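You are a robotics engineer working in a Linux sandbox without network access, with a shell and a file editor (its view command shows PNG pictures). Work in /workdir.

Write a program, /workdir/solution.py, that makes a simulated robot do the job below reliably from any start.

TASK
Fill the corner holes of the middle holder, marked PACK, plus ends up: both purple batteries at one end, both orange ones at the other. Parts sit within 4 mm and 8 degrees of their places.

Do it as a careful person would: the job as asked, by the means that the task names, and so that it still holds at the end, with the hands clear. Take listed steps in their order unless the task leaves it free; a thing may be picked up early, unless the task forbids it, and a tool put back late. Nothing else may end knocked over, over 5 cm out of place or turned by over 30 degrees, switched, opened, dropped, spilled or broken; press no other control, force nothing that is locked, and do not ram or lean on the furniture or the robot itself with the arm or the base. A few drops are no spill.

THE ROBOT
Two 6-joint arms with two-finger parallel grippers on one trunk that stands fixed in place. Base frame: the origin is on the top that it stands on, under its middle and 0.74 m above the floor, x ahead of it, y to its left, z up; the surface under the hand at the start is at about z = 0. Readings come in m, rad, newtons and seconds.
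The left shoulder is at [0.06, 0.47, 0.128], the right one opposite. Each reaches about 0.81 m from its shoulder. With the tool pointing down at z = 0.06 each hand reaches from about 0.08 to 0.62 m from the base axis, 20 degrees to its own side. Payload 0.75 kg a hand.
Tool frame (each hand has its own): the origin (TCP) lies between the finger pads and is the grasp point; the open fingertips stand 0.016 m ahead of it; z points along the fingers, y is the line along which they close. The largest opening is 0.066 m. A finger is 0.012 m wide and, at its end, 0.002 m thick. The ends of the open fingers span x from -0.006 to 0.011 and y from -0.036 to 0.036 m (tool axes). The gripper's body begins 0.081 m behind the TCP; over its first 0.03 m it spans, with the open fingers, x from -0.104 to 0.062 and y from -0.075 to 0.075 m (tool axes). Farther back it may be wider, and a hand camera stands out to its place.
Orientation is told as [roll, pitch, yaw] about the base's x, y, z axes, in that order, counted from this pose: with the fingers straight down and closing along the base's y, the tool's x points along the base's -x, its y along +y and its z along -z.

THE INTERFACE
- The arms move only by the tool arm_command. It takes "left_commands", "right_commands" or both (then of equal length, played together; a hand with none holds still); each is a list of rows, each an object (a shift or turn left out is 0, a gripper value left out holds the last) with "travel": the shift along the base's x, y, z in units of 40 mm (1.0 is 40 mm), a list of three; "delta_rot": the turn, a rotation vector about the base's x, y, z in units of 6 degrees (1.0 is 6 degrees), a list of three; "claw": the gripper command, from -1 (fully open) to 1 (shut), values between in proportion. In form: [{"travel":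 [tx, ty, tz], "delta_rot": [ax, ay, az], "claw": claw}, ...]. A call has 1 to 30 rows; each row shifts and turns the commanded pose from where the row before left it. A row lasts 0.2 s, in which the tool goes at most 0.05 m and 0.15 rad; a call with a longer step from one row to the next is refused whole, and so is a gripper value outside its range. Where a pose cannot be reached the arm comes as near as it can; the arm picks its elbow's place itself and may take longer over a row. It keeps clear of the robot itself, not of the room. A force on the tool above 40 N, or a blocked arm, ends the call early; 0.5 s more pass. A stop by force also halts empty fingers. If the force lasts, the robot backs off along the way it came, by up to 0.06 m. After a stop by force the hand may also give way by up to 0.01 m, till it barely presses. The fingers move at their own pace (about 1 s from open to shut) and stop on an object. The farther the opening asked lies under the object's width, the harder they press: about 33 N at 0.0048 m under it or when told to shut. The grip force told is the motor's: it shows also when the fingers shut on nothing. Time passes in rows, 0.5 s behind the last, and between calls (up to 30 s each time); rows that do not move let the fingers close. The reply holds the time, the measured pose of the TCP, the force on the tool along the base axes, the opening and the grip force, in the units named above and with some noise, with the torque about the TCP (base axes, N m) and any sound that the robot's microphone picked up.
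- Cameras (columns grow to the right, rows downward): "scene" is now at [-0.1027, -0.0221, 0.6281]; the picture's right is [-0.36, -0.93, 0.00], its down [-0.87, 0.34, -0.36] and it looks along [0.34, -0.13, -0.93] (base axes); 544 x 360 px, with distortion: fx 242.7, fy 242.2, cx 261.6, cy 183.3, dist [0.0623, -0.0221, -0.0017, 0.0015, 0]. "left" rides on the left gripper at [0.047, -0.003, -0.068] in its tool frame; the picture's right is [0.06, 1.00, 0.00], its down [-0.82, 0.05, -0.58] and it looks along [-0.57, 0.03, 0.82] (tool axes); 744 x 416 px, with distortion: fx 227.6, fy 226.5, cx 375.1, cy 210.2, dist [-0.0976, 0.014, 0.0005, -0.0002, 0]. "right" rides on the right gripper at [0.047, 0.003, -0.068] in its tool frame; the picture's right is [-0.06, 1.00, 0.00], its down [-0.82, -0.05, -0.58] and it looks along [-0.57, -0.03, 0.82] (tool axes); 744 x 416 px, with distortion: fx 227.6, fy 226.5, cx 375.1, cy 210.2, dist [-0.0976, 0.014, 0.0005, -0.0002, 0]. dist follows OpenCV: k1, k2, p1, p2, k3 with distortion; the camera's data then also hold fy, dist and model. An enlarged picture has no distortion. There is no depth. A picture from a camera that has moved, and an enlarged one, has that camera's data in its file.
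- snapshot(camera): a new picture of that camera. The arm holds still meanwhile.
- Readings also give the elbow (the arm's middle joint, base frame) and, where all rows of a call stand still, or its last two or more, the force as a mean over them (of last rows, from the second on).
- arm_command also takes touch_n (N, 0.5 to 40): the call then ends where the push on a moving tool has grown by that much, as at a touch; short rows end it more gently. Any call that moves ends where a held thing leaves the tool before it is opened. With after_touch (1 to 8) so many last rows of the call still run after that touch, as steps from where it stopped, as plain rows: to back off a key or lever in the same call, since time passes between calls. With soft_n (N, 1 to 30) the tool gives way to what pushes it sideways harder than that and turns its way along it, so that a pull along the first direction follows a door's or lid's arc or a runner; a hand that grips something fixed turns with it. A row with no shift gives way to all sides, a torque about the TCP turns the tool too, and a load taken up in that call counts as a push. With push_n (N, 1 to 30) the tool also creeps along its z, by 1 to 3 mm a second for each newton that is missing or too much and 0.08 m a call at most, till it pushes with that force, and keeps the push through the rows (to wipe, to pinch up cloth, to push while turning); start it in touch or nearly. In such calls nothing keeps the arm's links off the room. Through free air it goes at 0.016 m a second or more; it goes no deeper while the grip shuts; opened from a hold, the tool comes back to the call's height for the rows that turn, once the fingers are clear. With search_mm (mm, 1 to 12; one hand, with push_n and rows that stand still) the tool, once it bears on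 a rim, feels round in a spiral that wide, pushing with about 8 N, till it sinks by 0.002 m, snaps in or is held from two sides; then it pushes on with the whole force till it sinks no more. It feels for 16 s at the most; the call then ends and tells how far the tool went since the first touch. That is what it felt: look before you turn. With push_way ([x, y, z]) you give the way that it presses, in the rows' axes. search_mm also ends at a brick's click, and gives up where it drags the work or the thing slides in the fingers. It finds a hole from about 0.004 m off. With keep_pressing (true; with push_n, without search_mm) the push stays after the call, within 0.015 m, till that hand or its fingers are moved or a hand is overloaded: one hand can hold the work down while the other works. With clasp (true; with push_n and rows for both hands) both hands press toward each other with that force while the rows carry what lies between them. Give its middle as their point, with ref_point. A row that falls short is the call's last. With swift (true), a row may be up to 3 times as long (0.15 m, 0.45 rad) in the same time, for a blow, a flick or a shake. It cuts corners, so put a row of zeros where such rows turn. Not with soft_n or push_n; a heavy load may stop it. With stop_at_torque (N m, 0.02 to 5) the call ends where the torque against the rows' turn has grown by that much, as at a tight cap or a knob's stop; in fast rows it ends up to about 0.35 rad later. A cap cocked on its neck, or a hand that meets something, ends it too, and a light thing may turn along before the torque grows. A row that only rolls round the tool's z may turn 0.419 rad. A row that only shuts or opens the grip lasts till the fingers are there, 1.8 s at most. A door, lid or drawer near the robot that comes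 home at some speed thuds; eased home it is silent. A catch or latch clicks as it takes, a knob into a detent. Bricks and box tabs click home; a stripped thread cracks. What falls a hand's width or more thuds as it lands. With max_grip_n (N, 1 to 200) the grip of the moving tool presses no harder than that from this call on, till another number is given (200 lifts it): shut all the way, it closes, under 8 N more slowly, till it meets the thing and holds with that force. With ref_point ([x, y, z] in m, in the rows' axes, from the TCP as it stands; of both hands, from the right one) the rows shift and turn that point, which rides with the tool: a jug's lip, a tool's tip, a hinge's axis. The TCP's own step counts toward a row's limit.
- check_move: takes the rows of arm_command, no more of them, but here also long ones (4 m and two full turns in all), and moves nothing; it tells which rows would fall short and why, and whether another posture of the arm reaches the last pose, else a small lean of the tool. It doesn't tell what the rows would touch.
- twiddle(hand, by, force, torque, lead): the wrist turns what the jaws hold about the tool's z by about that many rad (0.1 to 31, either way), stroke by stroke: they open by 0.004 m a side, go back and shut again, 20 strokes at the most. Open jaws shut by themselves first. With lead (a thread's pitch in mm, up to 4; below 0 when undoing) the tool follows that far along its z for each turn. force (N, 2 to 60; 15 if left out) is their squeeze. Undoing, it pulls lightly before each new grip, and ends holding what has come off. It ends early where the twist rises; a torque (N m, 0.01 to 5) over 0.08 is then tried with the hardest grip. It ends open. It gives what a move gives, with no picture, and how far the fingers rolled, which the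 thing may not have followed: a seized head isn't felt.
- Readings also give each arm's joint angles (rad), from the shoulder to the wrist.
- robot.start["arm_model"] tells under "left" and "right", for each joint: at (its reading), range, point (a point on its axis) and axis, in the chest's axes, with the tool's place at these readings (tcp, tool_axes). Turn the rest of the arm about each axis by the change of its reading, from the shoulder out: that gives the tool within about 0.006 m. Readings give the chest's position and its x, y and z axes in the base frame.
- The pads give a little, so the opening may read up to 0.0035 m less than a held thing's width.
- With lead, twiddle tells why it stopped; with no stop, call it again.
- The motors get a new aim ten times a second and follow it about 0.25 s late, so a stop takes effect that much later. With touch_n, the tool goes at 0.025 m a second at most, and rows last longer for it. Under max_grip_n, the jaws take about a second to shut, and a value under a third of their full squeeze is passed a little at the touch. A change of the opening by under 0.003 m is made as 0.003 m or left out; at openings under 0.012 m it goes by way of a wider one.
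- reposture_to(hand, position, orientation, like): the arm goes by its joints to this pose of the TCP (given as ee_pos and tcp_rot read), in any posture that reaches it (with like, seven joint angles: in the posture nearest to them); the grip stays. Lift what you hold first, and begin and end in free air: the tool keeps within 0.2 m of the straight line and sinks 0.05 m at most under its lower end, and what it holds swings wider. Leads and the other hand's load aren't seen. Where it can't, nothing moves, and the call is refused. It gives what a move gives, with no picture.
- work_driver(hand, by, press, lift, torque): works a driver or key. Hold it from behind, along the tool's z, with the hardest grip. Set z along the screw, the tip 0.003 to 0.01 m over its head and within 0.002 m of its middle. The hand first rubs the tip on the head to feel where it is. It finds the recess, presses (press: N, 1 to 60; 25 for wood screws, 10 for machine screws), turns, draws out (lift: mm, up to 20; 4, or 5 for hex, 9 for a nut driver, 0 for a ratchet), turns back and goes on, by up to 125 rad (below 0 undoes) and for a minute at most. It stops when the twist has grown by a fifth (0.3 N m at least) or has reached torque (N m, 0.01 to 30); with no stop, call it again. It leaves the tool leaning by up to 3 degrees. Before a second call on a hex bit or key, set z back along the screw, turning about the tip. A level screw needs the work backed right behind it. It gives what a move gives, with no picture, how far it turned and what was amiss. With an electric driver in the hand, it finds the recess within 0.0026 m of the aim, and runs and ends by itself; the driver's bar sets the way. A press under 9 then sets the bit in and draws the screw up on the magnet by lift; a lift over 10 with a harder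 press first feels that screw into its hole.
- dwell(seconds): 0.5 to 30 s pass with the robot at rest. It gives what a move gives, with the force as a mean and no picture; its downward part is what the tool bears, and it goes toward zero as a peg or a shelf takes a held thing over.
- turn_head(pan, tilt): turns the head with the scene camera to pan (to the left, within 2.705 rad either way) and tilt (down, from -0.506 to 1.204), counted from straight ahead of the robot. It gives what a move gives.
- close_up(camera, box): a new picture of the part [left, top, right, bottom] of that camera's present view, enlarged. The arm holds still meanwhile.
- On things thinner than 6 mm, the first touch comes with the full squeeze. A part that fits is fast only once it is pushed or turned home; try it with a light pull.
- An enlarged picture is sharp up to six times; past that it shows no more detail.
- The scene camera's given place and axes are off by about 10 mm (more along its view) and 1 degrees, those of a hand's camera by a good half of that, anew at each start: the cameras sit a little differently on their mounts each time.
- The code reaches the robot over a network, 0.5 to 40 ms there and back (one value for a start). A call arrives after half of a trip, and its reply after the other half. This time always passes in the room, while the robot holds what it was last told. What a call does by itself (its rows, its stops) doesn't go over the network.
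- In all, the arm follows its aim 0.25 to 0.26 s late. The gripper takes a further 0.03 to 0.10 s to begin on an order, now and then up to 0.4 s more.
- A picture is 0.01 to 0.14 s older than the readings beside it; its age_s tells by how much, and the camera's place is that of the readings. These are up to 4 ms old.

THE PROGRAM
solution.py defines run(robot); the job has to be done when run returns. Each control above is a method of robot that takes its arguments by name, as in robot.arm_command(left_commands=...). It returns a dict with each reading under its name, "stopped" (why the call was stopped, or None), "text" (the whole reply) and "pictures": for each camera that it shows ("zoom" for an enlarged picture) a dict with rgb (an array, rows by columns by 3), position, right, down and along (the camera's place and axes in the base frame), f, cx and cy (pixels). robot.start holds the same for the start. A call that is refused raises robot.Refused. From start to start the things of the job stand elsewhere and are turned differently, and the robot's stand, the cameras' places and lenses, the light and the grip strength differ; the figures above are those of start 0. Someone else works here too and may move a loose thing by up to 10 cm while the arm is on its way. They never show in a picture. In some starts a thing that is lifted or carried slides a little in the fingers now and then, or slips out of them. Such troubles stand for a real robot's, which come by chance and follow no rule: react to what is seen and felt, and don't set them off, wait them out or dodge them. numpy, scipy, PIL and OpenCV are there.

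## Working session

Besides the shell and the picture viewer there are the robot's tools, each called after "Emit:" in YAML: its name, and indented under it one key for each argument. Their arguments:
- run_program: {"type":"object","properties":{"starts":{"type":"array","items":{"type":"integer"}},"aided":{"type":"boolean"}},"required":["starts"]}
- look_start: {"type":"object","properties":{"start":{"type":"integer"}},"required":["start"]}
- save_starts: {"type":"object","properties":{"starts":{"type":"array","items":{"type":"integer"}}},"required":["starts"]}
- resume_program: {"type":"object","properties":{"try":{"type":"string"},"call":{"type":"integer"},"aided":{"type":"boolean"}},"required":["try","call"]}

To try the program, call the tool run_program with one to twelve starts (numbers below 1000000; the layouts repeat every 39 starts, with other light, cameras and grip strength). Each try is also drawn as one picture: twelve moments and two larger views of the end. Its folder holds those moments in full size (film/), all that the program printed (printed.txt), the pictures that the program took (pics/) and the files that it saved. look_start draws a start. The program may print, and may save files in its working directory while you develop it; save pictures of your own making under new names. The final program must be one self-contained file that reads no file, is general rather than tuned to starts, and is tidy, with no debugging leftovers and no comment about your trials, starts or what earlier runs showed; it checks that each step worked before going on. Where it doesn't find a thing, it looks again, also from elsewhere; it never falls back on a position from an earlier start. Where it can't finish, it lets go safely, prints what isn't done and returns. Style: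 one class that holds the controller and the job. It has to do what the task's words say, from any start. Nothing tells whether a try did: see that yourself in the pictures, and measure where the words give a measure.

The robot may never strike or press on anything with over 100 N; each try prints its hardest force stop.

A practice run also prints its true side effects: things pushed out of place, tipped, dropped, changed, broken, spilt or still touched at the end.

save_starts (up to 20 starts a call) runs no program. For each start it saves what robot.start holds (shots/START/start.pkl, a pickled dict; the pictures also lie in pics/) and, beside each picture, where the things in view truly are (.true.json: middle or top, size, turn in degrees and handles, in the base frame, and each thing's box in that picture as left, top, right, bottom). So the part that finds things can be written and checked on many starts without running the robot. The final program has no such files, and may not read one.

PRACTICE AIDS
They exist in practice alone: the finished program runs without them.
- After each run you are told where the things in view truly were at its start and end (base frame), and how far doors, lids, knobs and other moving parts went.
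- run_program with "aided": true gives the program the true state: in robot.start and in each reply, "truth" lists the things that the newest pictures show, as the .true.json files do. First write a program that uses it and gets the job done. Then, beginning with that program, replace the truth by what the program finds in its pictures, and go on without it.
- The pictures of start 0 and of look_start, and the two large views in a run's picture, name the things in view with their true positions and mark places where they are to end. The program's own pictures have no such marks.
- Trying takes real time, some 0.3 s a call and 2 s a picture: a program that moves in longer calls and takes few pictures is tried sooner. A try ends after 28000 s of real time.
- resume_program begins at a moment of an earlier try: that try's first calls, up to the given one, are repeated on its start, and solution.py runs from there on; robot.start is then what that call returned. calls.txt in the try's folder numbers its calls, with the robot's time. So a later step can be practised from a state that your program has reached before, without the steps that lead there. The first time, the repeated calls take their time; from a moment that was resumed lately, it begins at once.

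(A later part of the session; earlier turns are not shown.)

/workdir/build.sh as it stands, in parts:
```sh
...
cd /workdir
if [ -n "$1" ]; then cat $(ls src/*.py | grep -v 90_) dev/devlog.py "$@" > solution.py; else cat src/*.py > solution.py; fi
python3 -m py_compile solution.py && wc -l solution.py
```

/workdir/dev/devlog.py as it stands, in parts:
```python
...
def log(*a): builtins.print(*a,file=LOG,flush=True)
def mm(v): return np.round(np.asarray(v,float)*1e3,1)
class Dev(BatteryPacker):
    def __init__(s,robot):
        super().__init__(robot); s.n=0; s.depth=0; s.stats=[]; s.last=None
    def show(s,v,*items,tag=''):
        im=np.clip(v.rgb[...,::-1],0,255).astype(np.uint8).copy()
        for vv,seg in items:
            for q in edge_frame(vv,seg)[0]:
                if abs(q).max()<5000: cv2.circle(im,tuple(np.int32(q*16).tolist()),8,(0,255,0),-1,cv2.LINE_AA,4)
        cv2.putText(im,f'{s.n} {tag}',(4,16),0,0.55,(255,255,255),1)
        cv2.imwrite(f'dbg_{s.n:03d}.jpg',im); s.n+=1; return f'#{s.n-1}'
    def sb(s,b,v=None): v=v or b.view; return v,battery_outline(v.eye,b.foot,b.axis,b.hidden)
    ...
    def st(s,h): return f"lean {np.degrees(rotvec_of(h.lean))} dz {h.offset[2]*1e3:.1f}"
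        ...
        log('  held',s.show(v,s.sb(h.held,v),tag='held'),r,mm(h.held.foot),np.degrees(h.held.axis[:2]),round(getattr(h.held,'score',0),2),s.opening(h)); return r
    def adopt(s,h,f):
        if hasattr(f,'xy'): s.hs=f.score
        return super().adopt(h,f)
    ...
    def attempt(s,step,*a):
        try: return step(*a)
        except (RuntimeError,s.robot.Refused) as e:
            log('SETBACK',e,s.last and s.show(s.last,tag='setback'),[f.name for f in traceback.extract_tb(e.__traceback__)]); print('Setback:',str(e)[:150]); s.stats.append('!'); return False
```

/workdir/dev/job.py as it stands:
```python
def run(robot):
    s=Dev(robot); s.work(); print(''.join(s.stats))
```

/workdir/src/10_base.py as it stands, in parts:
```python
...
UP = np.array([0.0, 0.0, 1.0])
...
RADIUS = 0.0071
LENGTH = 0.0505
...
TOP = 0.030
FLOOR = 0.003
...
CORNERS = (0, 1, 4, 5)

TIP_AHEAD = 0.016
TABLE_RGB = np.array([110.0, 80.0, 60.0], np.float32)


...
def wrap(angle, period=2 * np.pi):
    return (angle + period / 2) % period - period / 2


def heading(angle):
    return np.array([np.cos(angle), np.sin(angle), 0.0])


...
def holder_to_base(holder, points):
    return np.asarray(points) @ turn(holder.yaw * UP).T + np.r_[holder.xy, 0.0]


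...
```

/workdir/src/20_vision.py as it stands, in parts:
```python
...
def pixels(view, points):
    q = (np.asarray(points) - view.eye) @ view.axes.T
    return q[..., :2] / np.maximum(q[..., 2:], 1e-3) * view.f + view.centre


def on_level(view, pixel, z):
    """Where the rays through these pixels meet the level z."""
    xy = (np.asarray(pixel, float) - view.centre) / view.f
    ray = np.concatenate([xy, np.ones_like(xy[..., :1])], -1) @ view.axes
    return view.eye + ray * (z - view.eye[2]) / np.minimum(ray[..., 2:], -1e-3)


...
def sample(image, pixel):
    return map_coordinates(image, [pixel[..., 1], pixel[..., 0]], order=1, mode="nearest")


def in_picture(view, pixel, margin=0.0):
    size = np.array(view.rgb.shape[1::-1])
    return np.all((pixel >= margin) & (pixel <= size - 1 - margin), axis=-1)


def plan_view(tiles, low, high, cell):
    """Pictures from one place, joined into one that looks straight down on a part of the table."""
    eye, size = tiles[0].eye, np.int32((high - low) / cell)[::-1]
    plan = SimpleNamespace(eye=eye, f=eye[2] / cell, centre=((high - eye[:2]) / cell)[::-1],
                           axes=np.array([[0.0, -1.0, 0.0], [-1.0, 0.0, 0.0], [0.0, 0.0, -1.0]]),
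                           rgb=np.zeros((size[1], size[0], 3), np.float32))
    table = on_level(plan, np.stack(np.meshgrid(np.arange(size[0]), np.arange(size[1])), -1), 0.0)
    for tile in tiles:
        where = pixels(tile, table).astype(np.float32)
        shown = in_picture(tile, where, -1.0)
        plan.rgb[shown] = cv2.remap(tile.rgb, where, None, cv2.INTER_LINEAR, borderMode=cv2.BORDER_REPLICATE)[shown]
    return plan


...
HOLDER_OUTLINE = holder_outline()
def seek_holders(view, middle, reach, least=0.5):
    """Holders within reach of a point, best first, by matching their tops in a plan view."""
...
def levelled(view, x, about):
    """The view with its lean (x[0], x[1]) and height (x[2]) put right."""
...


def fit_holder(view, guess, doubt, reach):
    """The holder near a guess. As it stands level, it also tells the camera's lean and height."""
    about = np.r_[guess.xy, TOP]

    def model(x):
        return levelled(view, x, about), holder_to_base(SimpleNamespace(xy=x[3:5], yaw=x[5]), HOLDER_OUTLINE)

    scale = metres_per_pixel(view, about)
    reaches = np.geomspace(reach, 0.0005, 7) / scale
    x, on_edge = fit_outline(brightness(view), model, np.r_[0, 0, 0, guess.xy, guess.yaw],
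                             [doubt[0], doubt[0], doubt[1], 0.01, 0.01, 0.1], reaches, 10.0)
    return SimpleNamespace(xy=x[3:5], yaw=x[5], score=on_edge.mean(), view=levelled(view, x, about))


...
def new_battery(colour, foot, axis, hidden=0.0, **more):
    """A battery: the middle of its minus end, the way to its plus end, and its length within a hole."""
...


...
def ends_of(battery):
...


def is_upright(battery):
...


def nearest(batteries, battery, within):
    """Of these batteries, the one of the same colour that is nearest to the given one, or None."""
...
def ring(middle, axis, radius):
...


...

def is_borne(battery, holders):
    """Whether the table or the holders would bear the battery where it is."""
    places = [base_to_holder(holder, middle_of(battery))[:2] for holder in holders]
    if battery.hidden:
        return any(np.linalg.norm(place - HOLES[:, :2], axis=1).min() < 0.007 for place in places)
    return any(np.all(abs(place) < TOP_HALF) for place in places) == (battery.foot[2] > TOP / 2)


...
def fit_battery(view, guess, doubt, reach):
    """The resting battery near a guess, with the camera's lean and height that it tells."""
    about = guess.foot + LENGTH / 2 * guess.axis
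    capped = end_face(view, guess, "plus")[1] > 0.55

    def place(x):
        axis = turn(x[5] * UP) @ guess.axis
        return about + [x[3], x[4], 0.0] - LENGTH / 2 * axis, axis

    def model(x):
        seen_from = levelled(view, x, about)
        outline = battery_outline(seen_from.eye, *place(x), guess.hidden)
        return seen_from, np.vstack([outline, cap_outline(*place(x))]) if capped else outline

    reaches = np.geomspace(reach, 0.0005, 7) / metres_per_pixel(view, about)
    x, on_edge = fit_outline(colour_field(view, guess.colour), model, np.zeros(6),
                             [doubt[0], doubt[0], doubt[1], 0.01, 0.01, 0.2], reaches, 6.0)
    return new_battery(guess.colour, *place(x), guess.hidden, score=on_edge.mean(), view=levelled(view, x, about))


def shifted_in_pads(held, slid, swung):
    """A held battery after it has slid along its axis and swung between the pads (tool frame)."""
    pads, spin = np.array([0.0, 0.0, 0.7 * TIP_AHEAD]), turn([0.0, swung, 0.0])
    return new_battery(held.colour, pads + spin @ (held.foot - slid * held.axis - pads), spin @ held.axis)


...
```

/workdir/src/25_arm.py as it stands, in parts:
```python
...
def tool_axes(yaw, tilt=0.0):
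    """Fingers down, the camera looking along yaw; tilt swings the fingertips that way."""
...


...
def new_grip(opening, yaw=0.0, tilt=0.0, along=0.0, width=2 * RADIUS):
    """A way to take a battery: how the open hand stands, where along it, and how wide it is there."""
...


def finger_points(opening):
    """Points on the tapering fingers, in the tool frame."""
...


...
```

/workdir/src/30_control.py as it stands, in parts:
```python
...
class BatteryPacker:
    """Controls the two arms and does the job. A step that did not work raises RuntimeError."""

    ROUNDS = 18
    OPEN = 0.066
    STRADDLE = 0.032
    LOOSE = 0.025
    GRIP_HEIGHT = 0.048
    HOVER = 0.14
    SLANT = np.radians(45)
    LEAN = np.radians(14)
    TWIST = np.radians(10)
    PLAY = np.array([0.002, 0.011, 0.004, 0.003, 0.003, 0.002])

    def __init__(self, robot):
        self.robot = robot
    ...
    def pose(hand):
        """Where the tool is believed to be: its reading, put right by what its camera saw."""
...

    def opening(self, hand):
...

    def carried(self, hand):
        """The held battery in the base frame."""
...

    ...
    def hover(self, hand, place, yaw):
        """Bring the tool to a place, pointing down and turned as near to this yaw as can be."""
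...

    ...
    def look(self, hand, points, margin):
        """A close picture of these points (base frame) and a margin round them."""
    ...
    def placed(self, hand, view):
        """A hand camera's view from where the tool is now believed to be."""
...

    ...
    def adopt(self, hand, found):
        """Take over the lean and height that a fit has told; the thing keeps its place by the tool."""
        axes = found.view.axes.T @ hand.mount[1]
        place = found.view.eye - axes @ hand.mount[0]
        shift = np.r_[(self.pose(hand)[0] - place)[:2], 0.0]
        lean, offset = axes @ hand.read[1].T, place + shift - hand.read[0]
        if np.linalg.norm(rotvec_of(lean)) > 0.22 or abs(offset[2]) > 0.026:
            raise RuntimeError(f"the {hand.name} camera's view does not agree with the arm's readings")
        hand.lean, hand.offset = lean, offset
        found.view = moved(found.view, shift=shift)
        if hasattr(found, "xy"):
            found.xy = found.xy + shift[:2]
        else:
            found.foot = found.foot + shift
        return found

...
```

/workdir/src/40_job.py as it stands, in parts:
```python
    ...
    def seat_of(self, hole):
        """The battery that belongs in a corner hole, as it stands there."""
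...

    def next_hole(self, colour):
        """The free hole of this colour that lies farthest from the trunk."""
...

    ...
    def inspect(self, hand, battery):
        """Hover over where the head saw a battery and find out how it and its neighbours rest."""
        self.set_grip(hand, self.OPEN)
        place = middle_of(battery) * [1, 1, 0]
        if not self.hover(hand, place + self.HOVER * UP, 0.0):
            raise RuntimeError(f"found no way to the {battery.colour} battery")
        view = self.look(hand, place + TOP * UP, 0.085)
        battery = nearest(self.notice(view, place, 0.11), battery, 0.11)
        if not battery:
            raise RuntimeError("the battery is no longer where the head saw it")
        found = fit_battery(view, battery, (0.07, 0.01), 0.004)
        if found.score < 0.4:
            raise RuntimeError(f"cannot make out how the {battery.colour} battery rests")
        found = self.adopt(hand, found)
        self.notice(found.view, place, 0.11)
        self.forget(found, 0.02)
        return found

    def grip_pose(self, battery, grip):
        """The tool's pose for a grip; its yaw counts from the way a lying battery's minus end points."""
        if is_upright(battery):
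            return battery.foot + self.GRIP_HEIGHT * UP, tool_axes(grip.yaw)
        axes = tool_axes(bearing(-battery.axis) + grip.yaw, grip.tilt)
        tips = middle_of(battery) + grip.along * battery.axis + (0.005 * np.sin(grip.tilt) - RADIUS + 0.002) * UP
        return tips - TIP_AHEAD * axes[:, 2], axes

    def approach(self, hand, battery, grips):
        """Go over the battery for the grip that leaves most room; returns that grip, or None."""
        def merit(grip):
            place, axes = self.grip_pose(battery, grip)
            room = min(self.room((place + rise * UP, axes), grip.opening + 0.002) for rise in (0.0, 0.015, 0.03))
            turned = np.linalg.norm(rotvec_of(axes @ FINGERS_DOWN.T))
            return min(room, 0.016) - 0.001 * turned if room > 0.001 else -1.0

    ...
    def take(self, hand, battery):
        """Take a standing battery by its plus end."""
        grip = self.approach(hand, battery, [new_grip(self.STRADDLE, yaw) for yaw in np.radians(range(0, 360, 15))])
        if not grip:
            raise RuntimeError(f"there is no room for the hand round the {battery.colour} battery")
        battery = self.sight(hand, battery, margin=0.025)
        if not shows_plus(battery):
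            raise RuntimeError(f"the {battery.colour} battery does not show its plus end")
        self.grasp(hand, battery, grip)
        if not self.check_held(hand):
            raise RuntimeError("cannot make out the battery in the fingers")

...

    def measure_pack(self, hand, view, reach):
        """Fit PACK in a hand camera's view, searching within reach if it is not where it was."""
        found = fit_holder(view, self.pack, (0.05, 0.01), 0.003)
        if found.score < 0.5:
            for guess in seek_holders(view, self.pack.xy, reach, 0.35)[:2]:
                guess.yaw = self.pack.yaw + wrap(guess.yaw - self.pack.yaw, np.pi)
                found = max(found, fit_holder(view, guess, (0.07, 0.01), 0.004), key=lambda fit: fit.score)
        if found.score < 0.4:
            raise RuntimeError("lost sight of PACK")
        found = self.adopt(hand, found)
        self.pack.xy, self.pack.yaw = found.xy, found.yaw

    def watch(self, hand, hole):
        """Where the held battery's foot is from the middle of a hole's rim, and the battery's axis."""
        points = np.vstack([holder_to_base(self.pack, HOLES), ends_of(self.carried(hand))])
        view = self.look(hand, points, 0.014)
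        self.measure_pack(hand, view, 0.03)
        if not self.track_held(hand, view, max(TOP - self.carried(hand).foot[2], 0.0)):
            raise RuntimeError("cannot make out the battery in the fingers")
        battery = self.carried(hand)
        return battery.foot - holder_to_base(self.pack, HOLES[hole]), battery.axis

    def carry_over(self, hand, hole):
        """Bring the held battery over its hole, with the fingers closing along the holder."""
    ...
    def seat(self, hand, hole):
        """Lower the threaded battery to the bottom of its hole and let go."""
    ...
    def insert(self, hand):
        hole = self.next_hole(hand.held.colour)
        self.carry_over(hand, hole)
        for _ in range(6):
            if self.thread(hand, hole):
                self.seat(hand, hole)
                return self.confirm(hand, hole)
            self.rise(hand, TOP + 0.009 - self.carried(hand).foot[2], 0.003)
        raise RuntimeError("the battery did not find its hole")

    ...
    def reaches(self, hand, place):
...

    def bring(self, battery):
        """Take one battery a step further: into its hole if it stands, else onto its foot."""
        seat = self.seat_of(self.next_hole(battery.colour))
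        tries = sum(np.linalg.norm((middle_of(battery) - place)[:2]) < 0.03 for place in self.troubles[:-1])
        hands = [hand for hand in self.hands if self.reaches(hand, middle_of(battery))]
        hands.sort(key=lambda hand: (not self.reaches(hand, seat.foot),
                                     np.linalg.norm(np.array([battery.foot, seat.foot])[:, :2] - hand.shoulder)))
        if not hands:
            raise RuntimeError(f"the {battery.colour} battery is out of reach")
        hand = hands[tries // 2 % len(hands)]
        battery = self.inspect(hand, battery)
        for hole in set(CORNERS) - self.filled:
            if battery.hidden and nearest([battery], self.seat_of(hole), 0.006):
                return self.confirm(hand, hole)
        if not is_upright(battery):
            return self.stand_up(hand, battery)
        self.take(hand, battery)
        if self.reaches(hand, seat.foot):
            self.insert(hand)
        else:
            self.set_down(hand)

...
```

View /tmp/m.png

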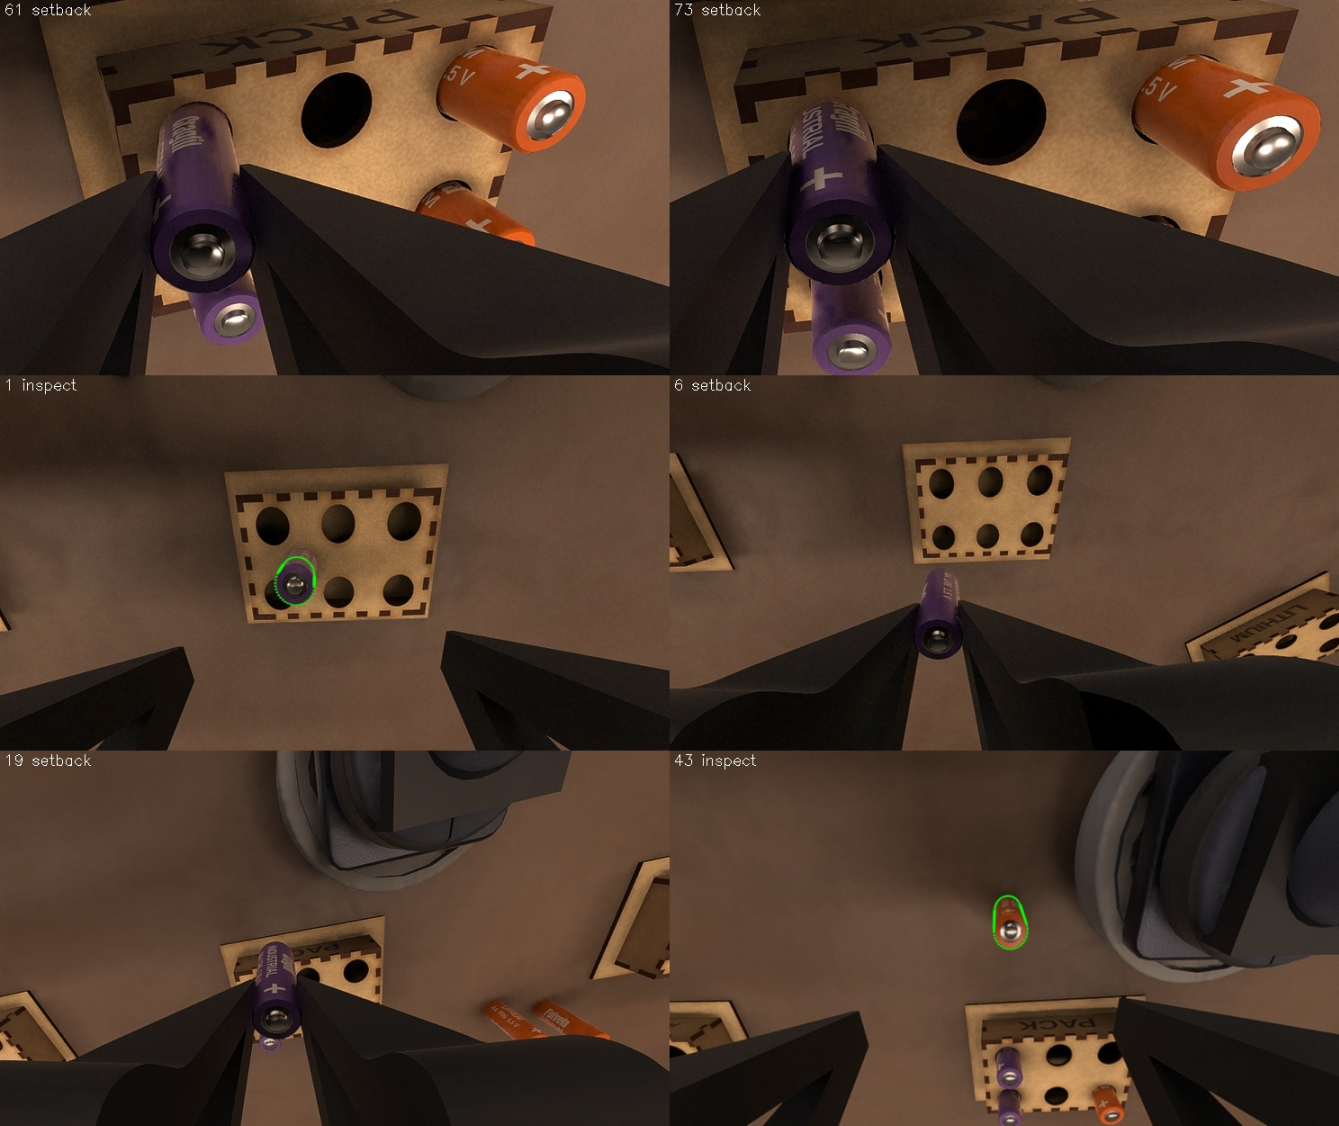

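```bash
cd /workdir
sed -n '/== t 166/,/held #/p' runs/017_start6/log.txt | cut -c1-170; python3 - <<'E'
import json,glob,numpy as np
for s in range(39):
    T={}
    for f in glob.glob(f'/workdir/shots/{s}/pics/*.true.json'):
        j=json.load(open(f)); j=j if isinstance(j,list) else j.get('things',j)
        for t in j:
            p=t.get('middle',t.get('top')); T[(t['name'],tuple(np.round(p,3)))]=t
    B=[k for k in T if 'battery' in k[0] and k[1][2]<0.05]
    H=[k for k in T if 'rack' in k[0] or 'holder' in k[0]]
    out=[]
    for n,p in B:
        r=np.hypot(*p[:2]); sh=np.hypot(p[0]-.06,abs(p[1])-.47)
        d=min([np.hypot(p[0]-q[0],p[1]-q[1]) for m,q in B if q!=p]+[1])
        if r<0.125 or sh<0.22 or d<0.045 or p[2]<.02: out.append(f'{n[0]}({p[0]:.3f},{p[1]:.3f}) r{r*1e3:.0f} sh{sh*1e3:.0f} d{d*1e3:.0f}')
    if out or len(B)<3: print(s,len(B),*out)
E
```

```text
== t 166 survey #48 [([113.0, 210.0], 90), ([117.5, -313.5], 90), ([116.0, -52.5], 90)] ['pSh [134.4 -83.1  28.2] 0.78', 'pSh [103.1 -83.7  28.2] 0.76', 'oSh [130.5 -23.3
inspect left oS [ 30.6 -85.   25.2] 0.89
  found #49 oS [ 19.6 -97.7  25.2] 0.98 lean [ 2.5  1.3 -0. ] dz 1.0 ['pSh [134.4 -83.1  28.2] 0.78', 'pL [105.9 -94.   37.1] 0.70', 'oSh [120.5 -31.5  28.2] 0.94']
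  grip (300, 0, 0.0, 0.032, 15)
  sight #50 oS [ 15.7 -98.4  25.2] 0.97 in tool [ 0.  -3.7 62.6] lean [ 3.9  2.1 -0. ] dz -3.7
  sight #51 oS [ 15.4 -98.2  25.2] 0.89 in tool [ 0.1 -1.7 48.6] lean [4.2 1.9 0. ] dz -4.6
  sight #52 oS [ 15.3 -98.5  25.2] 0.84 in tool [ 0.4 -0.3 25. ] lean [4.1 1.7 0. ] dz -4.2
  sight #53 oS [ 15.2 -98.7  25.2] 0.82 in tool [-0.3  0.  22.7] lean [4.1 1.7 0. ] dz -4.4
  held #54 True [-0.4  0.1 47.2] [ 0.  -0.3] 0.85 0.013Traceback (most recent call last):
  File "<stdin>", line 7, in <module>
    return _wrapfunc(a, 'round', decimals=decimals, out=out)
    return _wrapit(obj, method, *args, **kwds)
    result = getattr(arr, method)(*args, **kwds)
TypeError: unsupported operand type(s) for *: 'NoneType' and 'float'
```

```bash
cd /workdir && python3 - <<'E'
import json,glob,numpy as np
j=json.load(open(glob.glob('/workdir/shots/6/pics/*scene.true.json')[0])); print(str(j)[:500])
for s in range(39):
    T={}
    for f in glob.glob(f'/workdir/shots/{s}/pics/*.true.json'):
        j=json.load(open(f)); j=j if isinstance(j,list) else j.get('things',j)
        for t in j:
            p=next((t[k] for k in t if k.startswith(('middle','top')) and t[k] is not None),None)
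            if p is not None: T[(t['name'],tuple(np.round(p,3)))]=t
    B=[k for k in T if 'battery' in k[0] and k[1][2]<0.05]
    out=[]
    for n,p in B:
        r=np.hypot(*p[:2]); sh=np.hypot(p[0]-.06,abs(p[1])-.47)
        d=min([np.hypot(p[0]-q[0],p[1]-q[1]) for m,q in B if q!=p]+[1])
        if r<0.125 or sh<0.2 or d<0.045 or p[2]<.02: out.append(f'{n[0]}({p[0]:.3f},{p[1]:.3f}) r{r*1e3:.0f} sh{sh*1e3:.0f} d{d*1e3:.0f}')
    if out: print(s,len(B),*out)
E
```

```text
{'time_s': 0.0, 'things': [{'name': 'purple battery', 'centre': [0.111, -0.068, 0.056], 'size': [0.014, 0.014, 0.05], 'yaw': -70.0, 'tilt': 0, 'foot_top_z': [0.03, 0.081], 'box': [274, 178, 281, 190]}, {'name': 'purple battery', 'centre': [0.006, -0.145, 0.025], 'size': [0.014, 0.014, 0.05], 'yaw': 55.0, 'tilt': 0, 'foot_top_z': [0.0, 0.051], 'box': [307, 219, 316, 227]}, {'name': 'orange battery', 'centre': [0.031, 0.158, 0.025], 'size': [0.014, 0.014, 0.05], 'yaw': -132.0, 'tilt': 0, 'foot_top
```

```bash
cd /workdir && python3 - <<'E'
import json,glob,numpy as np
for s in range(39):
    T={}
    for f in glob.glob(f'/workdir/shots/{s}/pics/*.true.json'):
        for t in json.load(open(f))['things']:
            if 'centre' in t: T[(t['name'],tuple(np.round(t['centre'],3)))]=t
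    B=[k for k in T if 'battery' in k[0] and k[1][2]<0.05]
    out=[]
    for n,p in B:
        r=np.hypot(*p[:2]); sh=np.hypot(p[0]-.06,abs(p[1])-.47)
        d=min([np.hypot(p[0]-q[0],p[1]-q[1]) for m,q in B if q!=p]+[1])
        if r<0.125 or sh<0.2 or d<0.04 or p[2]<.02: out.append(f'{n[0]}({p[0]:.3f},{p[1]:.3f}) r{r*1e3:.0f} sh{sh*1e3:.0f} d{d*1e3:.0f}')
    if out or len(B)<3: print(s,len(B),*out)
E
```

```text
0 3 p(0.169,-0.264) r313 sh233 d408 o(0.005,0.110) r110 sh364 d226
4 3 o(0.091,0.300) r313 sh173 d188
5 3 o(0.122,0.313) r336 sh169 d96
6 3 o(0.025,-0.083) r87 sh389 d65
10 3 o(0.167,0.128) r210 sh358 d39 o(0.159,0.090) r183 sh393 d39
11 3 p(0.042,-0.108) r116 sh362 d293 o(0.042,0.324) r327 sh147 d139
13 3 o(0.039,-0.085) r94 sh386 d135
18 3 o(-0.001,0.308) r308 sh173 d255
19 3 o(0.027,0.277) r278 sh196 d76 o(0.066,0.342) r348 sh128 d76
22 3 o(0.205,0.435) r481 sh149 d291
24 3 o(0.055,0.323) r328 sh147 d182
25 3 p(0.031,-0.103) r108 sh368 d331
26 3 p(0.020,-0.335) r336 sh141 d414
27 3 o(0.037,0.272) r275 sh199 d120
31 3 p(0.006,-0.310) r310 sh169 d603 o(0.190,0.349) r397 sh178 d83
37 3 p(0.056,-0.110) r123 sh360 d210
38 3 p(0.119,-0.294) r317 sh186 d482
```

```bash
cd /workdir && python3 - <<'E'
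def sub(path, old, new):
    s=open(path).read(); assert s.count(old)==1,(path,old,s.count(old)); open(path,'w').write(s.replace(old,new))
V,A,C,J='src/20_vision.py','src/25_arm.py','src/30_control.py','src/40_job.py'
sub(V,'''def plan_view(''','''def in_sight(view, points, covers):
    """Which points lie in the picture and clear of the covers, each the corners of a convex body."""
    covered = np.zeros(view.rgb.shape[:2], np.uint8)
    for corners in covers:
        cv2.fillConvexPoly(covered, cv2.convexHull(np.int32(np.clip(pixels(view, corners), -2e4, 2e4))), 1)
    where = pixels(view, points)
    return in_picture(view, where, 3.0) & (sample(cv2.dilate(covered, np.ones((9, 9))), where) == 0)


def plan_view(''')
sub(V,'''def fit_holder(view, guess, doubt, reach):
    """The holder near a guess. As it stands level, it also tells the camera's lean and height."""
    about = np.r_[guess.xy, TOP]

    def model(x):
        return levelled(view, x, about), holder_to_base(SimpleNamespace(xy=x[3:5], yaw=x[5]), HOLDER_OUTLINE)
''','''def fit_holder(view, guess, doubt, reach, covers):
    """The holder near a guess. As it stands level, it also tells the camera's lean and height."""
    about = np.r_[guess.xy, TOP]
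    shown = in_sight(view, holder_to_base(guess, HOLDER_OUTLINE[:, 0]), covers)
    if shown.mean() < 0.12:
        return SimpleNamespace(score=0.0)

    def model(x):
        return levelled(view, x, about), holder_to_base(SimpleNamespace(xy=x[3:5], yaw=x[5]), HOLDER_OUTLINE[shown])
''')
sub(V,'''    return SimpleNamespace(xy=x[3:5], yaw=x[5], score=on_edge.mean(), view=levelled(view, x, about))''',
'''    score = on_edge.sum() / max(len(on_edge), 0.3 * len(shown))
    return SimpleNamespace(xy=x[3:5], yaw=x[5], score=score, view=levelled(view, x, about))''')
sub(V,'''def is_borne(''','''def look_alikes(view, battery):
    """The standing batteries whose plus ends would show just where this one's does."""
    pixel = pixels(view, ends_of(battery)[1])
    return [new_battery(battery.colour, on_level(view, pixel, level + LENGTH) - LENGTH * UP, UP, hidden)
            for level, hidden in ((0.0, 0.0), (FLOOR, TOP - FLOOR), (TOP, 0.0))]


def is_borne(''')
sub(V,'''    return new_battery(guess.colour, *place(x), guess.hidden, score=on_edge.mean(), view=levelled(view, x, about))''',
'''    return new_battery(guess.colour, *place(x), guess.hidden, score=on_edge.mean(), raised=x[2],
                       view=levelled(view, x, about))''')
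sub(C,'abs(offset[2]) > 0.026','abs(offset[2]) > 0.021')
sub(J,'''        found = fit_battery(view, battery, (0.07, 0.01), 0.004)
        if found.score < 0.4:''','''        guesses = look_alikes(view, battery) if is_upright(battery) else [battery]
        found = max((fit_battery(view, guess, (0.07, 0.01), 0.004) for guess in guesses),
                    key=lambda fit: fit.score + 0.3 * is_borne(fit, self.holders)
                    - ((hand.offset[2] + fit.raised) / 0.025) ** 2)
        if found.score < 0.4:''')
sub(J,'''            return battery.foot + self.GRIP_HEIGHT * UP, tool_axes(grip.yaw)
''','''            axes = tool_axes(grip.yaw, grip.tilt)
            return battery.foot + self.GRIP_HEIGHT * UP - PADS_AHEAD * axes[:, 2], axes
''')
sub(C,'GRIP_HEIGHT = 0.048','GRIP_HEIGHT = 0.038')
sub('src/10_base.py','TIP_AHEAD = 0.016\n','TIP_AHEAD = 0.016\nPADS_AHEAD = 0.010\n')
sub(V,'np.array([0.0, 0.0, 0.7 * TIP_AHEAD]), turn','PADS_AHEAD * UP, turn')
sub(J,'''            return min(room, 0.016) - 0.001 * turned if room > 0.001 else -1.0''',
'''            return min(room, 0.02) - 0.001 * turned - 0.018 * abs(grip.tilt) if room > 0.001 else -1.0''')
sub(J,'''        grip = self.approach(hand, battery, [new_grip(self.STRADDLE, yaw) for yaw in np.radians(range(0, 360, 15))])
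''','''        tilts = np.radians([0] if battery.hidden else [0, -25, 25])
        grip = self.approach(hand, battery, [new_grip(self.STRADDLE, yaw, tilt) for tilt in tilts
                                             for yaw in np.radians(range(0, 360, 15))])
''')
a=open(J).read(); i=a.index('    def measure_pack('); j=a.index('    def watch(')
a=a[:i]+'''    def covers(self, hand):
        """The bodies that may hide parts of PACK from a hand's camera."""
        place, axes = self.pose(hand)
        fingers = finger_points(self.opening(hand))
        batteries = [self.seat_of(hole) for hole in self.filled] + ([self.carried(hand)] if hand.held else [])
        return ([place + fingers[side * fingers[:, 1] > 0] @ axes.T for side in (-1, 1)]
                + [np.vstack([ring(one.foot + along * one.axis, one.axis, RADIUS) for along in (one.hidden, LENGTH)])
                   for one in batteries])

    def measure_pack(self, hand, view, reach):
        """Fit PACK in a hand camera's view, searching within reach if it is not where it was."""
        covers = self.covers(hand)
        found = fit_holder(view, self.pack, (0.05, 0.01), 0.003, covers)
        if found.score < 0.75:
            fits = [found, fit_holder(view, self.pack, (0.07, 0.01), 0.007, covers)]
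            for guess in seek_holders(view, self.pack.xy, reach, 0.3)[:2]:
                guess.yaw = self.pack.yaw + wrap(guess.yaw - self.pack.yaw, np.pi)
                fits.append(fit_holder(view, guess, (0.07, 0.01), 0.004, covers))
            found = max(fits, key=lambda fit: fit.score)
        if found.score < 0.5:
            raise RuntimeError("lost sight of PACK")
        found = self.adopt(hand, found)
        self.pack.xy, self.pack.yaw = found.xy, found.yaw

    def find_pack(self, hand):
        """Look at PACK from beyond it, where the fingers do not hide it."""
        yaw = wrap(self.pack.yaw - np.pi / 2, np.pi)
        if not self.hover(hand, np.r_[self.pack.xy, self.HOVER] + 0.05 * heading(yaw), yaw):
            raise RuntimeError("found no way to PACK")
        self.measure_pack(hand, self.look(hand, np.r_[self.pack.xy, TOP], 0.1), 0.11)

'''+a[j:]
open(J,'w').write(a)
sub(J,'''        hole = self.next_hole(hand.held.colour)
        self.carry_over(hand, hole)
''','''        self.find_pack(hand)
        hole = self.next_hole(hand.held.colour)
        self.carry_over(hand, hole)
''')
sub(J,'''        for hole in set(CORNERS) - self.filled:
            if battery.hidden and nearest([battery], self.seat_of(hole), 0.006):''','''        for hole in CORNERS:
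            if battery.hidden and nearest([battery], self.seat_of(hole), 0.008):''')
sub(J,'''        if self.reaches(hand, seat.foot):
            self.insert(hand)''','''        if self.reaches(hand, seat.foot) and hand.held.axis[2] < -0.97:
            self.insert(hand)''')
s=open('dev/devlog.py').read()
s=s.replace("class Dev(BatteryPacker):\n","class Dev(BatteryPacker):\n    ROUNDS=11\n")
s=s.replace("""    def adopt(s,h,f):""","""    def find_pack(s,h):
        super().find_pack(h); v=s.placed(h,s.last); log('  pack',s.show(v,(v,holder_to_base(s.pack,HOLDER_OUTLINE)),tag='pack'),mm(s.pack.xy),f'{np.degrees(s.pack.yaw):.1f} {s.hs:.2f}',s.st(h))
    def adopt(s,h,f):""")
s=s.replace("print('Setback:',str(e)[:150]); s.stats.append('!')","s.stats.append('!'); s.notes[str(e)[:70]]=s.notes.get(str(e)[:70],0)+1")
s=s.replace("s.last=None","s.last=None; s.notes={}")
s=s.replace("print(''.join(s.stats))","print(''.join(s.stats),s.notes)")
open('dev/devlog.py','w').write(s)
E
cat dev/job.py; ./build.sh dev/job.py
```

```text
def run(robot):
    s=Dev(robot); s.work(); print(''.join(s.stats))
1497 solution.py
```

Emit:
run_program:
  starts: [0,6,10,13,19,25]
  aided: true

```text
start 0: the program ran to its end; ended at 236 s after 256 calls; force stops 0; side effects: none; picture: runs/018_start0/film.png
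truly, at the start (base frame, m): purple battery middle [0.111, 0.032, 0.056], turned -70.0 degrees; purple battery middle [0.169, -0.264, 0.007], turned -119.0 degrees; orange battery middle [0.228, 0.146, 0.025], turned 41.0 degrees; orange battery middle [0.005, 0.11, 0.025], turned 47.0 degrees; small stock bin middle [0.5, 0.33, 0.035], turned -93.0 degrees; alkaline rack middle [0.131, -0.196, 0.015], turned -120.0 degrees; lithium rack middle [0.11, 0.31, 0.015], turned -90.0 degrees; small stock bin middle [0.5, 0.47, 0.035], turned -88.0 degrees; pack holder middle [0.11, 0.05, 0.015], turned -90.0 degrees
truly, at the end (base frame, m): purple battery middle [0.118, 0.02, 0.028], turned -71.0 degrees; purple battery middle [0.088, 0.02, 0.028], turned 74.0 degrees; orange battery middle [0.117, 0.08, 0.028], turned 38.0 degrees; orange battery middle [0.087, 0.08, 0.028], turned 14.0 degrees; small stock bin middle [0.5, 0.47, 0.035], turned -88.0 degrees; small stock bin middle [0.5, 0.33, 0.035], turned -93.0 degrees; lithium rack middle [0.11, 0.31, 0.015], turned -90.0 degrees; alkaline rack middle [0.131, -0.196, 0.015], turned -120.0 degrees
Done: all four corner holes of PACK hold their batteries, plus ends up.
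+++D+

start 6: the program ran to its end; ended at 218 s after 253 calls; force stops 0; side effects: none; picture: runs/018_start6/film.png
truly, at the start (base frame, m): purple battery middle [0.111, -0.068, 0.056], turned -70.0 degrees; purple battery middle [0.006, -0.145, 0.025], turned 55.0 degrees; orange battery middle [0.031, 0.158, 0.025], turned -132.0 degrees; orange battery middle [0.025, -0.083, 0.025], turned 13.0 degrees; small stock bin middle [0.5, 0.37, 0.035], turned -88.0 degrees; alkaline rack middle [0.11, -0.31, 0.015], turned -90.0 degrees; small stock bin middle [0.5, 0.23, 0.035], turned -93.0 degrees
truly, at the end (base frame, m): purple battery middle [0.129, -0.08, 0.028], turned -71.0 degrees; purple battery middle [0.098, -0.081, 0.028], turned 52.0 degrees; orange battery middle [0.128, -0.021, 0.028], turned -133.0 degrees; orange battery middle [0.098, -0.02, 0.028], turned 52.0 degrees; small stock bin middle [0.5, 0.37, 0.035], turned -88.0 degrees; alkaline rack middle [0.11, -0.31, 0.015], turned -90.0 degrees; small stock bin middle [0.5, 0.23, 0.035], turned -93.0 degrees; lithium rack middle [0.11, 0.21, 0.015], turned -90.0 degrees
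Done: all four corner holes of PACK hold their batteries, plus ends up.
+++D+

start 10: the program ran to its end; ended at 186 s after 207 calls; force stops 0; side effects: none; picture: runs/018_start10/film.png
truly, at the start (base frame, m): purple battery middle [0.111, -0.068, 0.056], turned -70.0 degrees; purple battery middle [0.248, -0.064, 0.025], turned 3.0 degrees; orange battery middle [0.167, 0.128, 0.025], turned -79.0 degrees; orange battery middle [0.159, 0.09, 0.025], turned 176.0 degrees; small stock bin middle [0.5, 0.23, 0.035], turned -93.0 degrees; pack holder middle [0.11, -0.05, 0.015], turned -90.0 degrees; lithium rack middle [0.11, 0.21, 0.015], turned -90.0 degrees; alkaline rack middle [0.11, -0.31, 0.015], turned -90.0 degrees; small stock bin middle [0.5, 0.37, 0.035], turned -88.0 degrees
truly, at the end (base frame, m): purple battery middle [0.119, -0.078, 0.028], turned -64.0 degrees; purple battery middle [0.089, -0.078, 0.028], turned 8.0 degrees; orange battery middle [0.118, -0.018, 0.028], turned -136.0 degrees; orange battery middle [0.088, -0.019, 0.028], turned 179.0 degrees; small stock bin middle [0.5, 0.37, 0.035], turned -88.0 degrees; alkaline rack middle [0.11, -0.31, 0.015], turned -90.0 degrees; small stock bin middle [0.5, 0.23, 0.035], turned -93.0 degrees; lithium rack middle [0.11, 0.21, 0.015], turned -90.0 degrees
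Done: all four corner holes of PACK hold their batteries, plus ends up.
++++

start 13: the program ran to its end; ended at 182 s after 209 calls; force stops 0; side effects: none; picture: runs/018_start13/film.png
truly, at the start (base frame, m): purple battery middle [0.111, -0.068, 0.056], turned -70.0 degrees; purple battery middle [0.048, -0.22, 0.025], turned -98.0 degrees; orange battery middle [0.3, 0.162, 0.025], turned -43.0 degrees; orange battery middle [0.039, -0.085, 0.025], turned -63.0 degrees; small stock bin middle [0.5, 0.37, 0.035], turned -88.0 degrees; small stock bin middle [0.5, 0.23, 0.035], turned -93.0 degrees; alkaline rack middle [0.11, -0.31, 0.015], turned -90.0 degrees
truly, at the end (base frame, m): purple battery middle [0.129, -0.081, 0.028], turned -70.0 degrees; purple battery middle [0.098, -0.081, 0.028], turned -99.0 degrees; orange battery middle [0.097, -0.021, 0.028], turned -44.0 degrees; orange battery middle [0.128, -0.02, 0.028], turned -17.0 degrees; small stock bin middle [0.5, 0.37, 0.035], turned -88.0 degrees; alkaline rack middle [0.11, -0.31, 0.015], turned -90.0 degrees; small stock bin middle [0.5, 0.23, 0.035], turned -93.0 degrees; lithium rack middle [0.11, 0.21, 0.015], turned -90.0 degrees
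Done: all four corner holes of PACK hold their batteries, plus ends up.
++++

start 19: the program ran to its end; ended at 314 s after 389 calls; force stops 0; side effects: none; picture: runs/018_start19/film.png
truly, at the start (base frame, m): purple battery middle [0.111, -0.068, 0.056], turned -70.0 degrees; purple battery middle [0.219, -0.028, 0.025], turned -171.0 degrees; orange battery middle [0.027, 0.277, 0.025], turned -33.0 degrees; orange battery middle [0.066, 0.342, 0.025], turned 23.0 degrees; small stock bin middle [0.5, 0.37, 0.035], turned -88.0 degrees; lithium rack middle [0.11, 0.21, 0.015], turned -90.0 degrees; alkaline rack middle [0.11, -0.31, 0.015], turned -90.0 degrees; small stock bin middle [0.5, 0.23, 0.035], turned -93.0 degrees
truly, at the end (base frame, m): purple battery middle [0.118, -0.077, 0.028], turned -112.0 degrees; purple battery middle [0.087, -0.076, 0.028], turned -171.0 degrees; orange battery middle [0.119, -0.017, 0.028], turned -37.0 degrees; orange battery middle [0.088, -0.016, 0.028], turned 111.0 degrees; small stock bin middle [0.5, 0.37, 0.035], turned -88.0 degrees; alkaline rack middle [0.11, -0.31, 0.015], turned -90.0 degrees; small stock bin middle [0.5, 0.23, 0.035], turned -93.0 degrees; lithium rack middle [0.11, 0.21, 0.015], turned -90.0 degrees
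Done: all four corner holes of PACK hold their batteries, plus ends up.
+!D++D+!D+

start 25: the program ran to its end; ended at 183 s after 219 calls; force stops 0; side effects: none; picture: runs/018_start25/film.png
truly, at the start (base frame, m): purple battery middle [0.111, 0.032, 0.056], turned -70.0 degrees; purple battery middle [0.031, -0.103, 0.025], turned -167.0 degrees; orange battery middle [0.312, 0.342, 0.025], turned 101.0 degrees; orange battery middle [0.034, 0.228, 0.028], turned 112.0 degrees; small stock bin middle [0.5, 0.47, 0.035], turned -88.0 degrees; small stock bin middle [0.5, 0.33, 0.035], turned -93.0 degrees; alkaline rack middle [0.11, -0.21, 0.015], turned -90.0 degrees
truly, at the end (base frame, m): purple battery middle [0.12, 0.02, 0.028], turned -62.0 degrees; purple battery middle [0.09, 0.019, 0.028], turned -148.0 degrees; orange battery middle [0.118, 0.08, 0.028], turned 104.0 degrees; orange battery middle [0.088, 0.079, 0.028], turned 132.0 degrees; small stock bin middle [0.5, 0.47, 0.035], turned -88.0 degrees; small stock bin middle [0.5, 0.33, 0.035], turned -93.0 degrees; alkaline rack middle [0.11, -0.21, 0.015], turned -90.0 degrees; lithium rack middle [0.007, 0.269, 0.015], turned -103.0 degrees
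Done: all four corner holes of PACK hold their batteries, plus ends up.
++++
```

```bash
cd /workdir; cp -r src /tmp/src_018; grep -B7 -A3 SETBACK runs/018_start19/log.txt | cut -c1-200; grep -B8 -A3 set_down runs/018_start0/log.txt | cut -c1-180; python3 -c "
import cv2; im=cv2.imread('runs/018_start19/film.png'); print(im.shape)"
```

```text
  pack #6 [113.6 -46.5] 91.4 1.00 lean [-0.2  2.6 -0. ] dz 0.1
    line_up #7 foot [-0.7  2.  13.9] ax [13.8 -0.3] H [109.5 -45.1] 92.1 1.00 held [ 0.6 -0.1 47.1] -0.3 0.81 F [-6.6 -0.7 -1.5]
    line_up #8 foot [-1.4  0.8  5.1] ax [13.8 -0.3] H [109.1 -44.9] 92.1 1.00 held [ 0.5 -0.1 47. ] -0.2 0.80 F [-0.1  0.7  2.7]
    line_up #9 foot [-1.3 -0.4  4. ] ax [13.7 -0.3] H [109.2 -45. ] 92.2 1.00 held [ 0.4 -0.2 47.6] -0.3 0.80 F [0.8 0.4 0.9]
    thread #10 foot [-1.4 -0.8 -3. ] ax [13.6  1.2] H [108.8 -44.6] 92.2 1.00 held [ 1.2 -0.1 48.4] -1.7 0.90 F [0.6 0.1 3.9]
  thread True
    seat #11 foot [-1.  -0.8 -1.4] ax [1.5 0.5] H [111.5 -41.8] 92.2 0.99 held [ 1.2 -0.1 48.4] -1.7 0.86 F [ 9.   1.7 19.1]
SETBACK cannot make out the battery in the fingers #12 ['attempt', 'one_round', 'bring', 'insert', 'seat', 'watch', 'watch']
  set_down [ 300. -200.]
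  held #13 False [ 1.2 -0.1 48.4] [-1.7  0.1] 0.86 0.0129
== t 76 survey #14 [([119.0, 190.5], 90), ([113.0, -328.5], 90), ([114.5, -64.5], 90)] ['pS [ 303.7 -218.3   25.2] 0.91', 'pS [224.1 -46.   25.2] 0.94', 'oS [ 76.4 320.9  25.2] 0.95', 'oS [ 37.3 258.7
--
  found #69 oS [296.3  55.9  25.2] 0.91 lean [ 0.6  2.6 -0. ] dz 2.5 ['pSh [124.7 -92.5  28.2] 0.53', 'pSh [ 93.8 -89.9  28.2] 0.54', 'oSh [128.6 -33.2  28.2] 0.73']
  grip (0, 0, 0.0, 0.032, 90)
  sight #70 oS [295.2  55.9  25.2] 0.91 in tool [-1.2 -1.8 71.5] lean [ 0.4  2.9 -0. ] dz 0.7
  sight #71 oS [294.9  56.   25.2] 0.92 in tool [-0.2 -0.1 43.9] lean [ 0.4  3.  -0. ] dz 0.3
  sight #72 oS [295.2  55.7  25.2] 0.93 in tool [ 1.4  0.7 47.9] lean [ 0.4  3.1 -0. ] dz 0.1
  sight #73 oS [294.9  56.   25.2] 0.91 in tool [-0.1  0.3 23.1] lean [ 0.4  2.9 -0. ] dz 0.8
  held #74 True [-0.3  0.1 45.4] [-0.1 -0.1] 0.89 0.0128
SETBACK found no way to PACK #75 ['attempt', 'one_round', 'bring', 'insert', 'find_pack', 'find_pack']
  set_down [320. -80.]
  held #76 True [-0.3  0.  45.6] [-0.2 -0.1] 0.88 0.0128
== t 273 survey #77 [([119.0, 190.5], 90), ([113.0, -328.5], 90), ([111.5, -61.5], 84)] ['pSh [124.6 -92.5  28.2] 0.59', 'pSh [ 93.9 -89.8  28.2] 0.55', 'oL [334.9 -99.9   7.1] 0.84', 'oSh [128.5 -33.
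== t 145 survey #45 [([131.0, -186.0], 60), ([117.5, 313.5], 90), ([108.5, 57.0], 90)] ['pL [ 168.1 -251.4    7.1] 0.94', 'pSh [123.   27.7  28.2] 0.77', 'oSh [122.7  85.9  28.2] 0
inspect right pL [ 168.1 -251.4    7.1] 0.94
  found #46 pL [ 181.  -270.7    7.1] 0.99 lean [ 0.1  0.1 -0. ] dz 1.9 ['pSh [123.   27.7  28.2] 0.77', 'oSh [122.7  85.9  28.2] 0.80', 'oSh [92.6 86.1 28.2] 0.89']
  grip None
  grip (0, 45, 0.003, 0.032, 23)
  sight #47 pL [ 162.7 -267.1    7.1] 0.66 in tool [17.5  1.9 60.3] lean [ 0.6  1.2 -0. ] dz 0.8
  sight #48 pL [ 166.7 -268.1    7.1] 0.94 in tool [15.6  1.3 35.9] lean [ 0.2  0.4 -0. ] dz -0.2
  sight #49 pL [ 166.9 -267.4    7.1] 0.86 in tool [-3.9 -1.9 16. ] lean [ 0.1  0.1 -0. ] dz -1.4
  set_down [ 340. -280.]
  held #50 True [-21.7  -0.3  33.3] [40.4  0.3] 0.98 0.0128
== t 194 survey #51 [([131.0, -186.0], 60), ([117.5, 313.5], 90), ([108.5, 57.0], 90)] ['pS [ 341.7 -262.7   25.2] 0.94', 'pSh [123.1  27.7  28.2] 0.77', 'oSh [122.5  86.6  28.2] 0
inspect right pS [ 341.7 -262.7   25.2] 0.94
(1000, 1280, 3)
```

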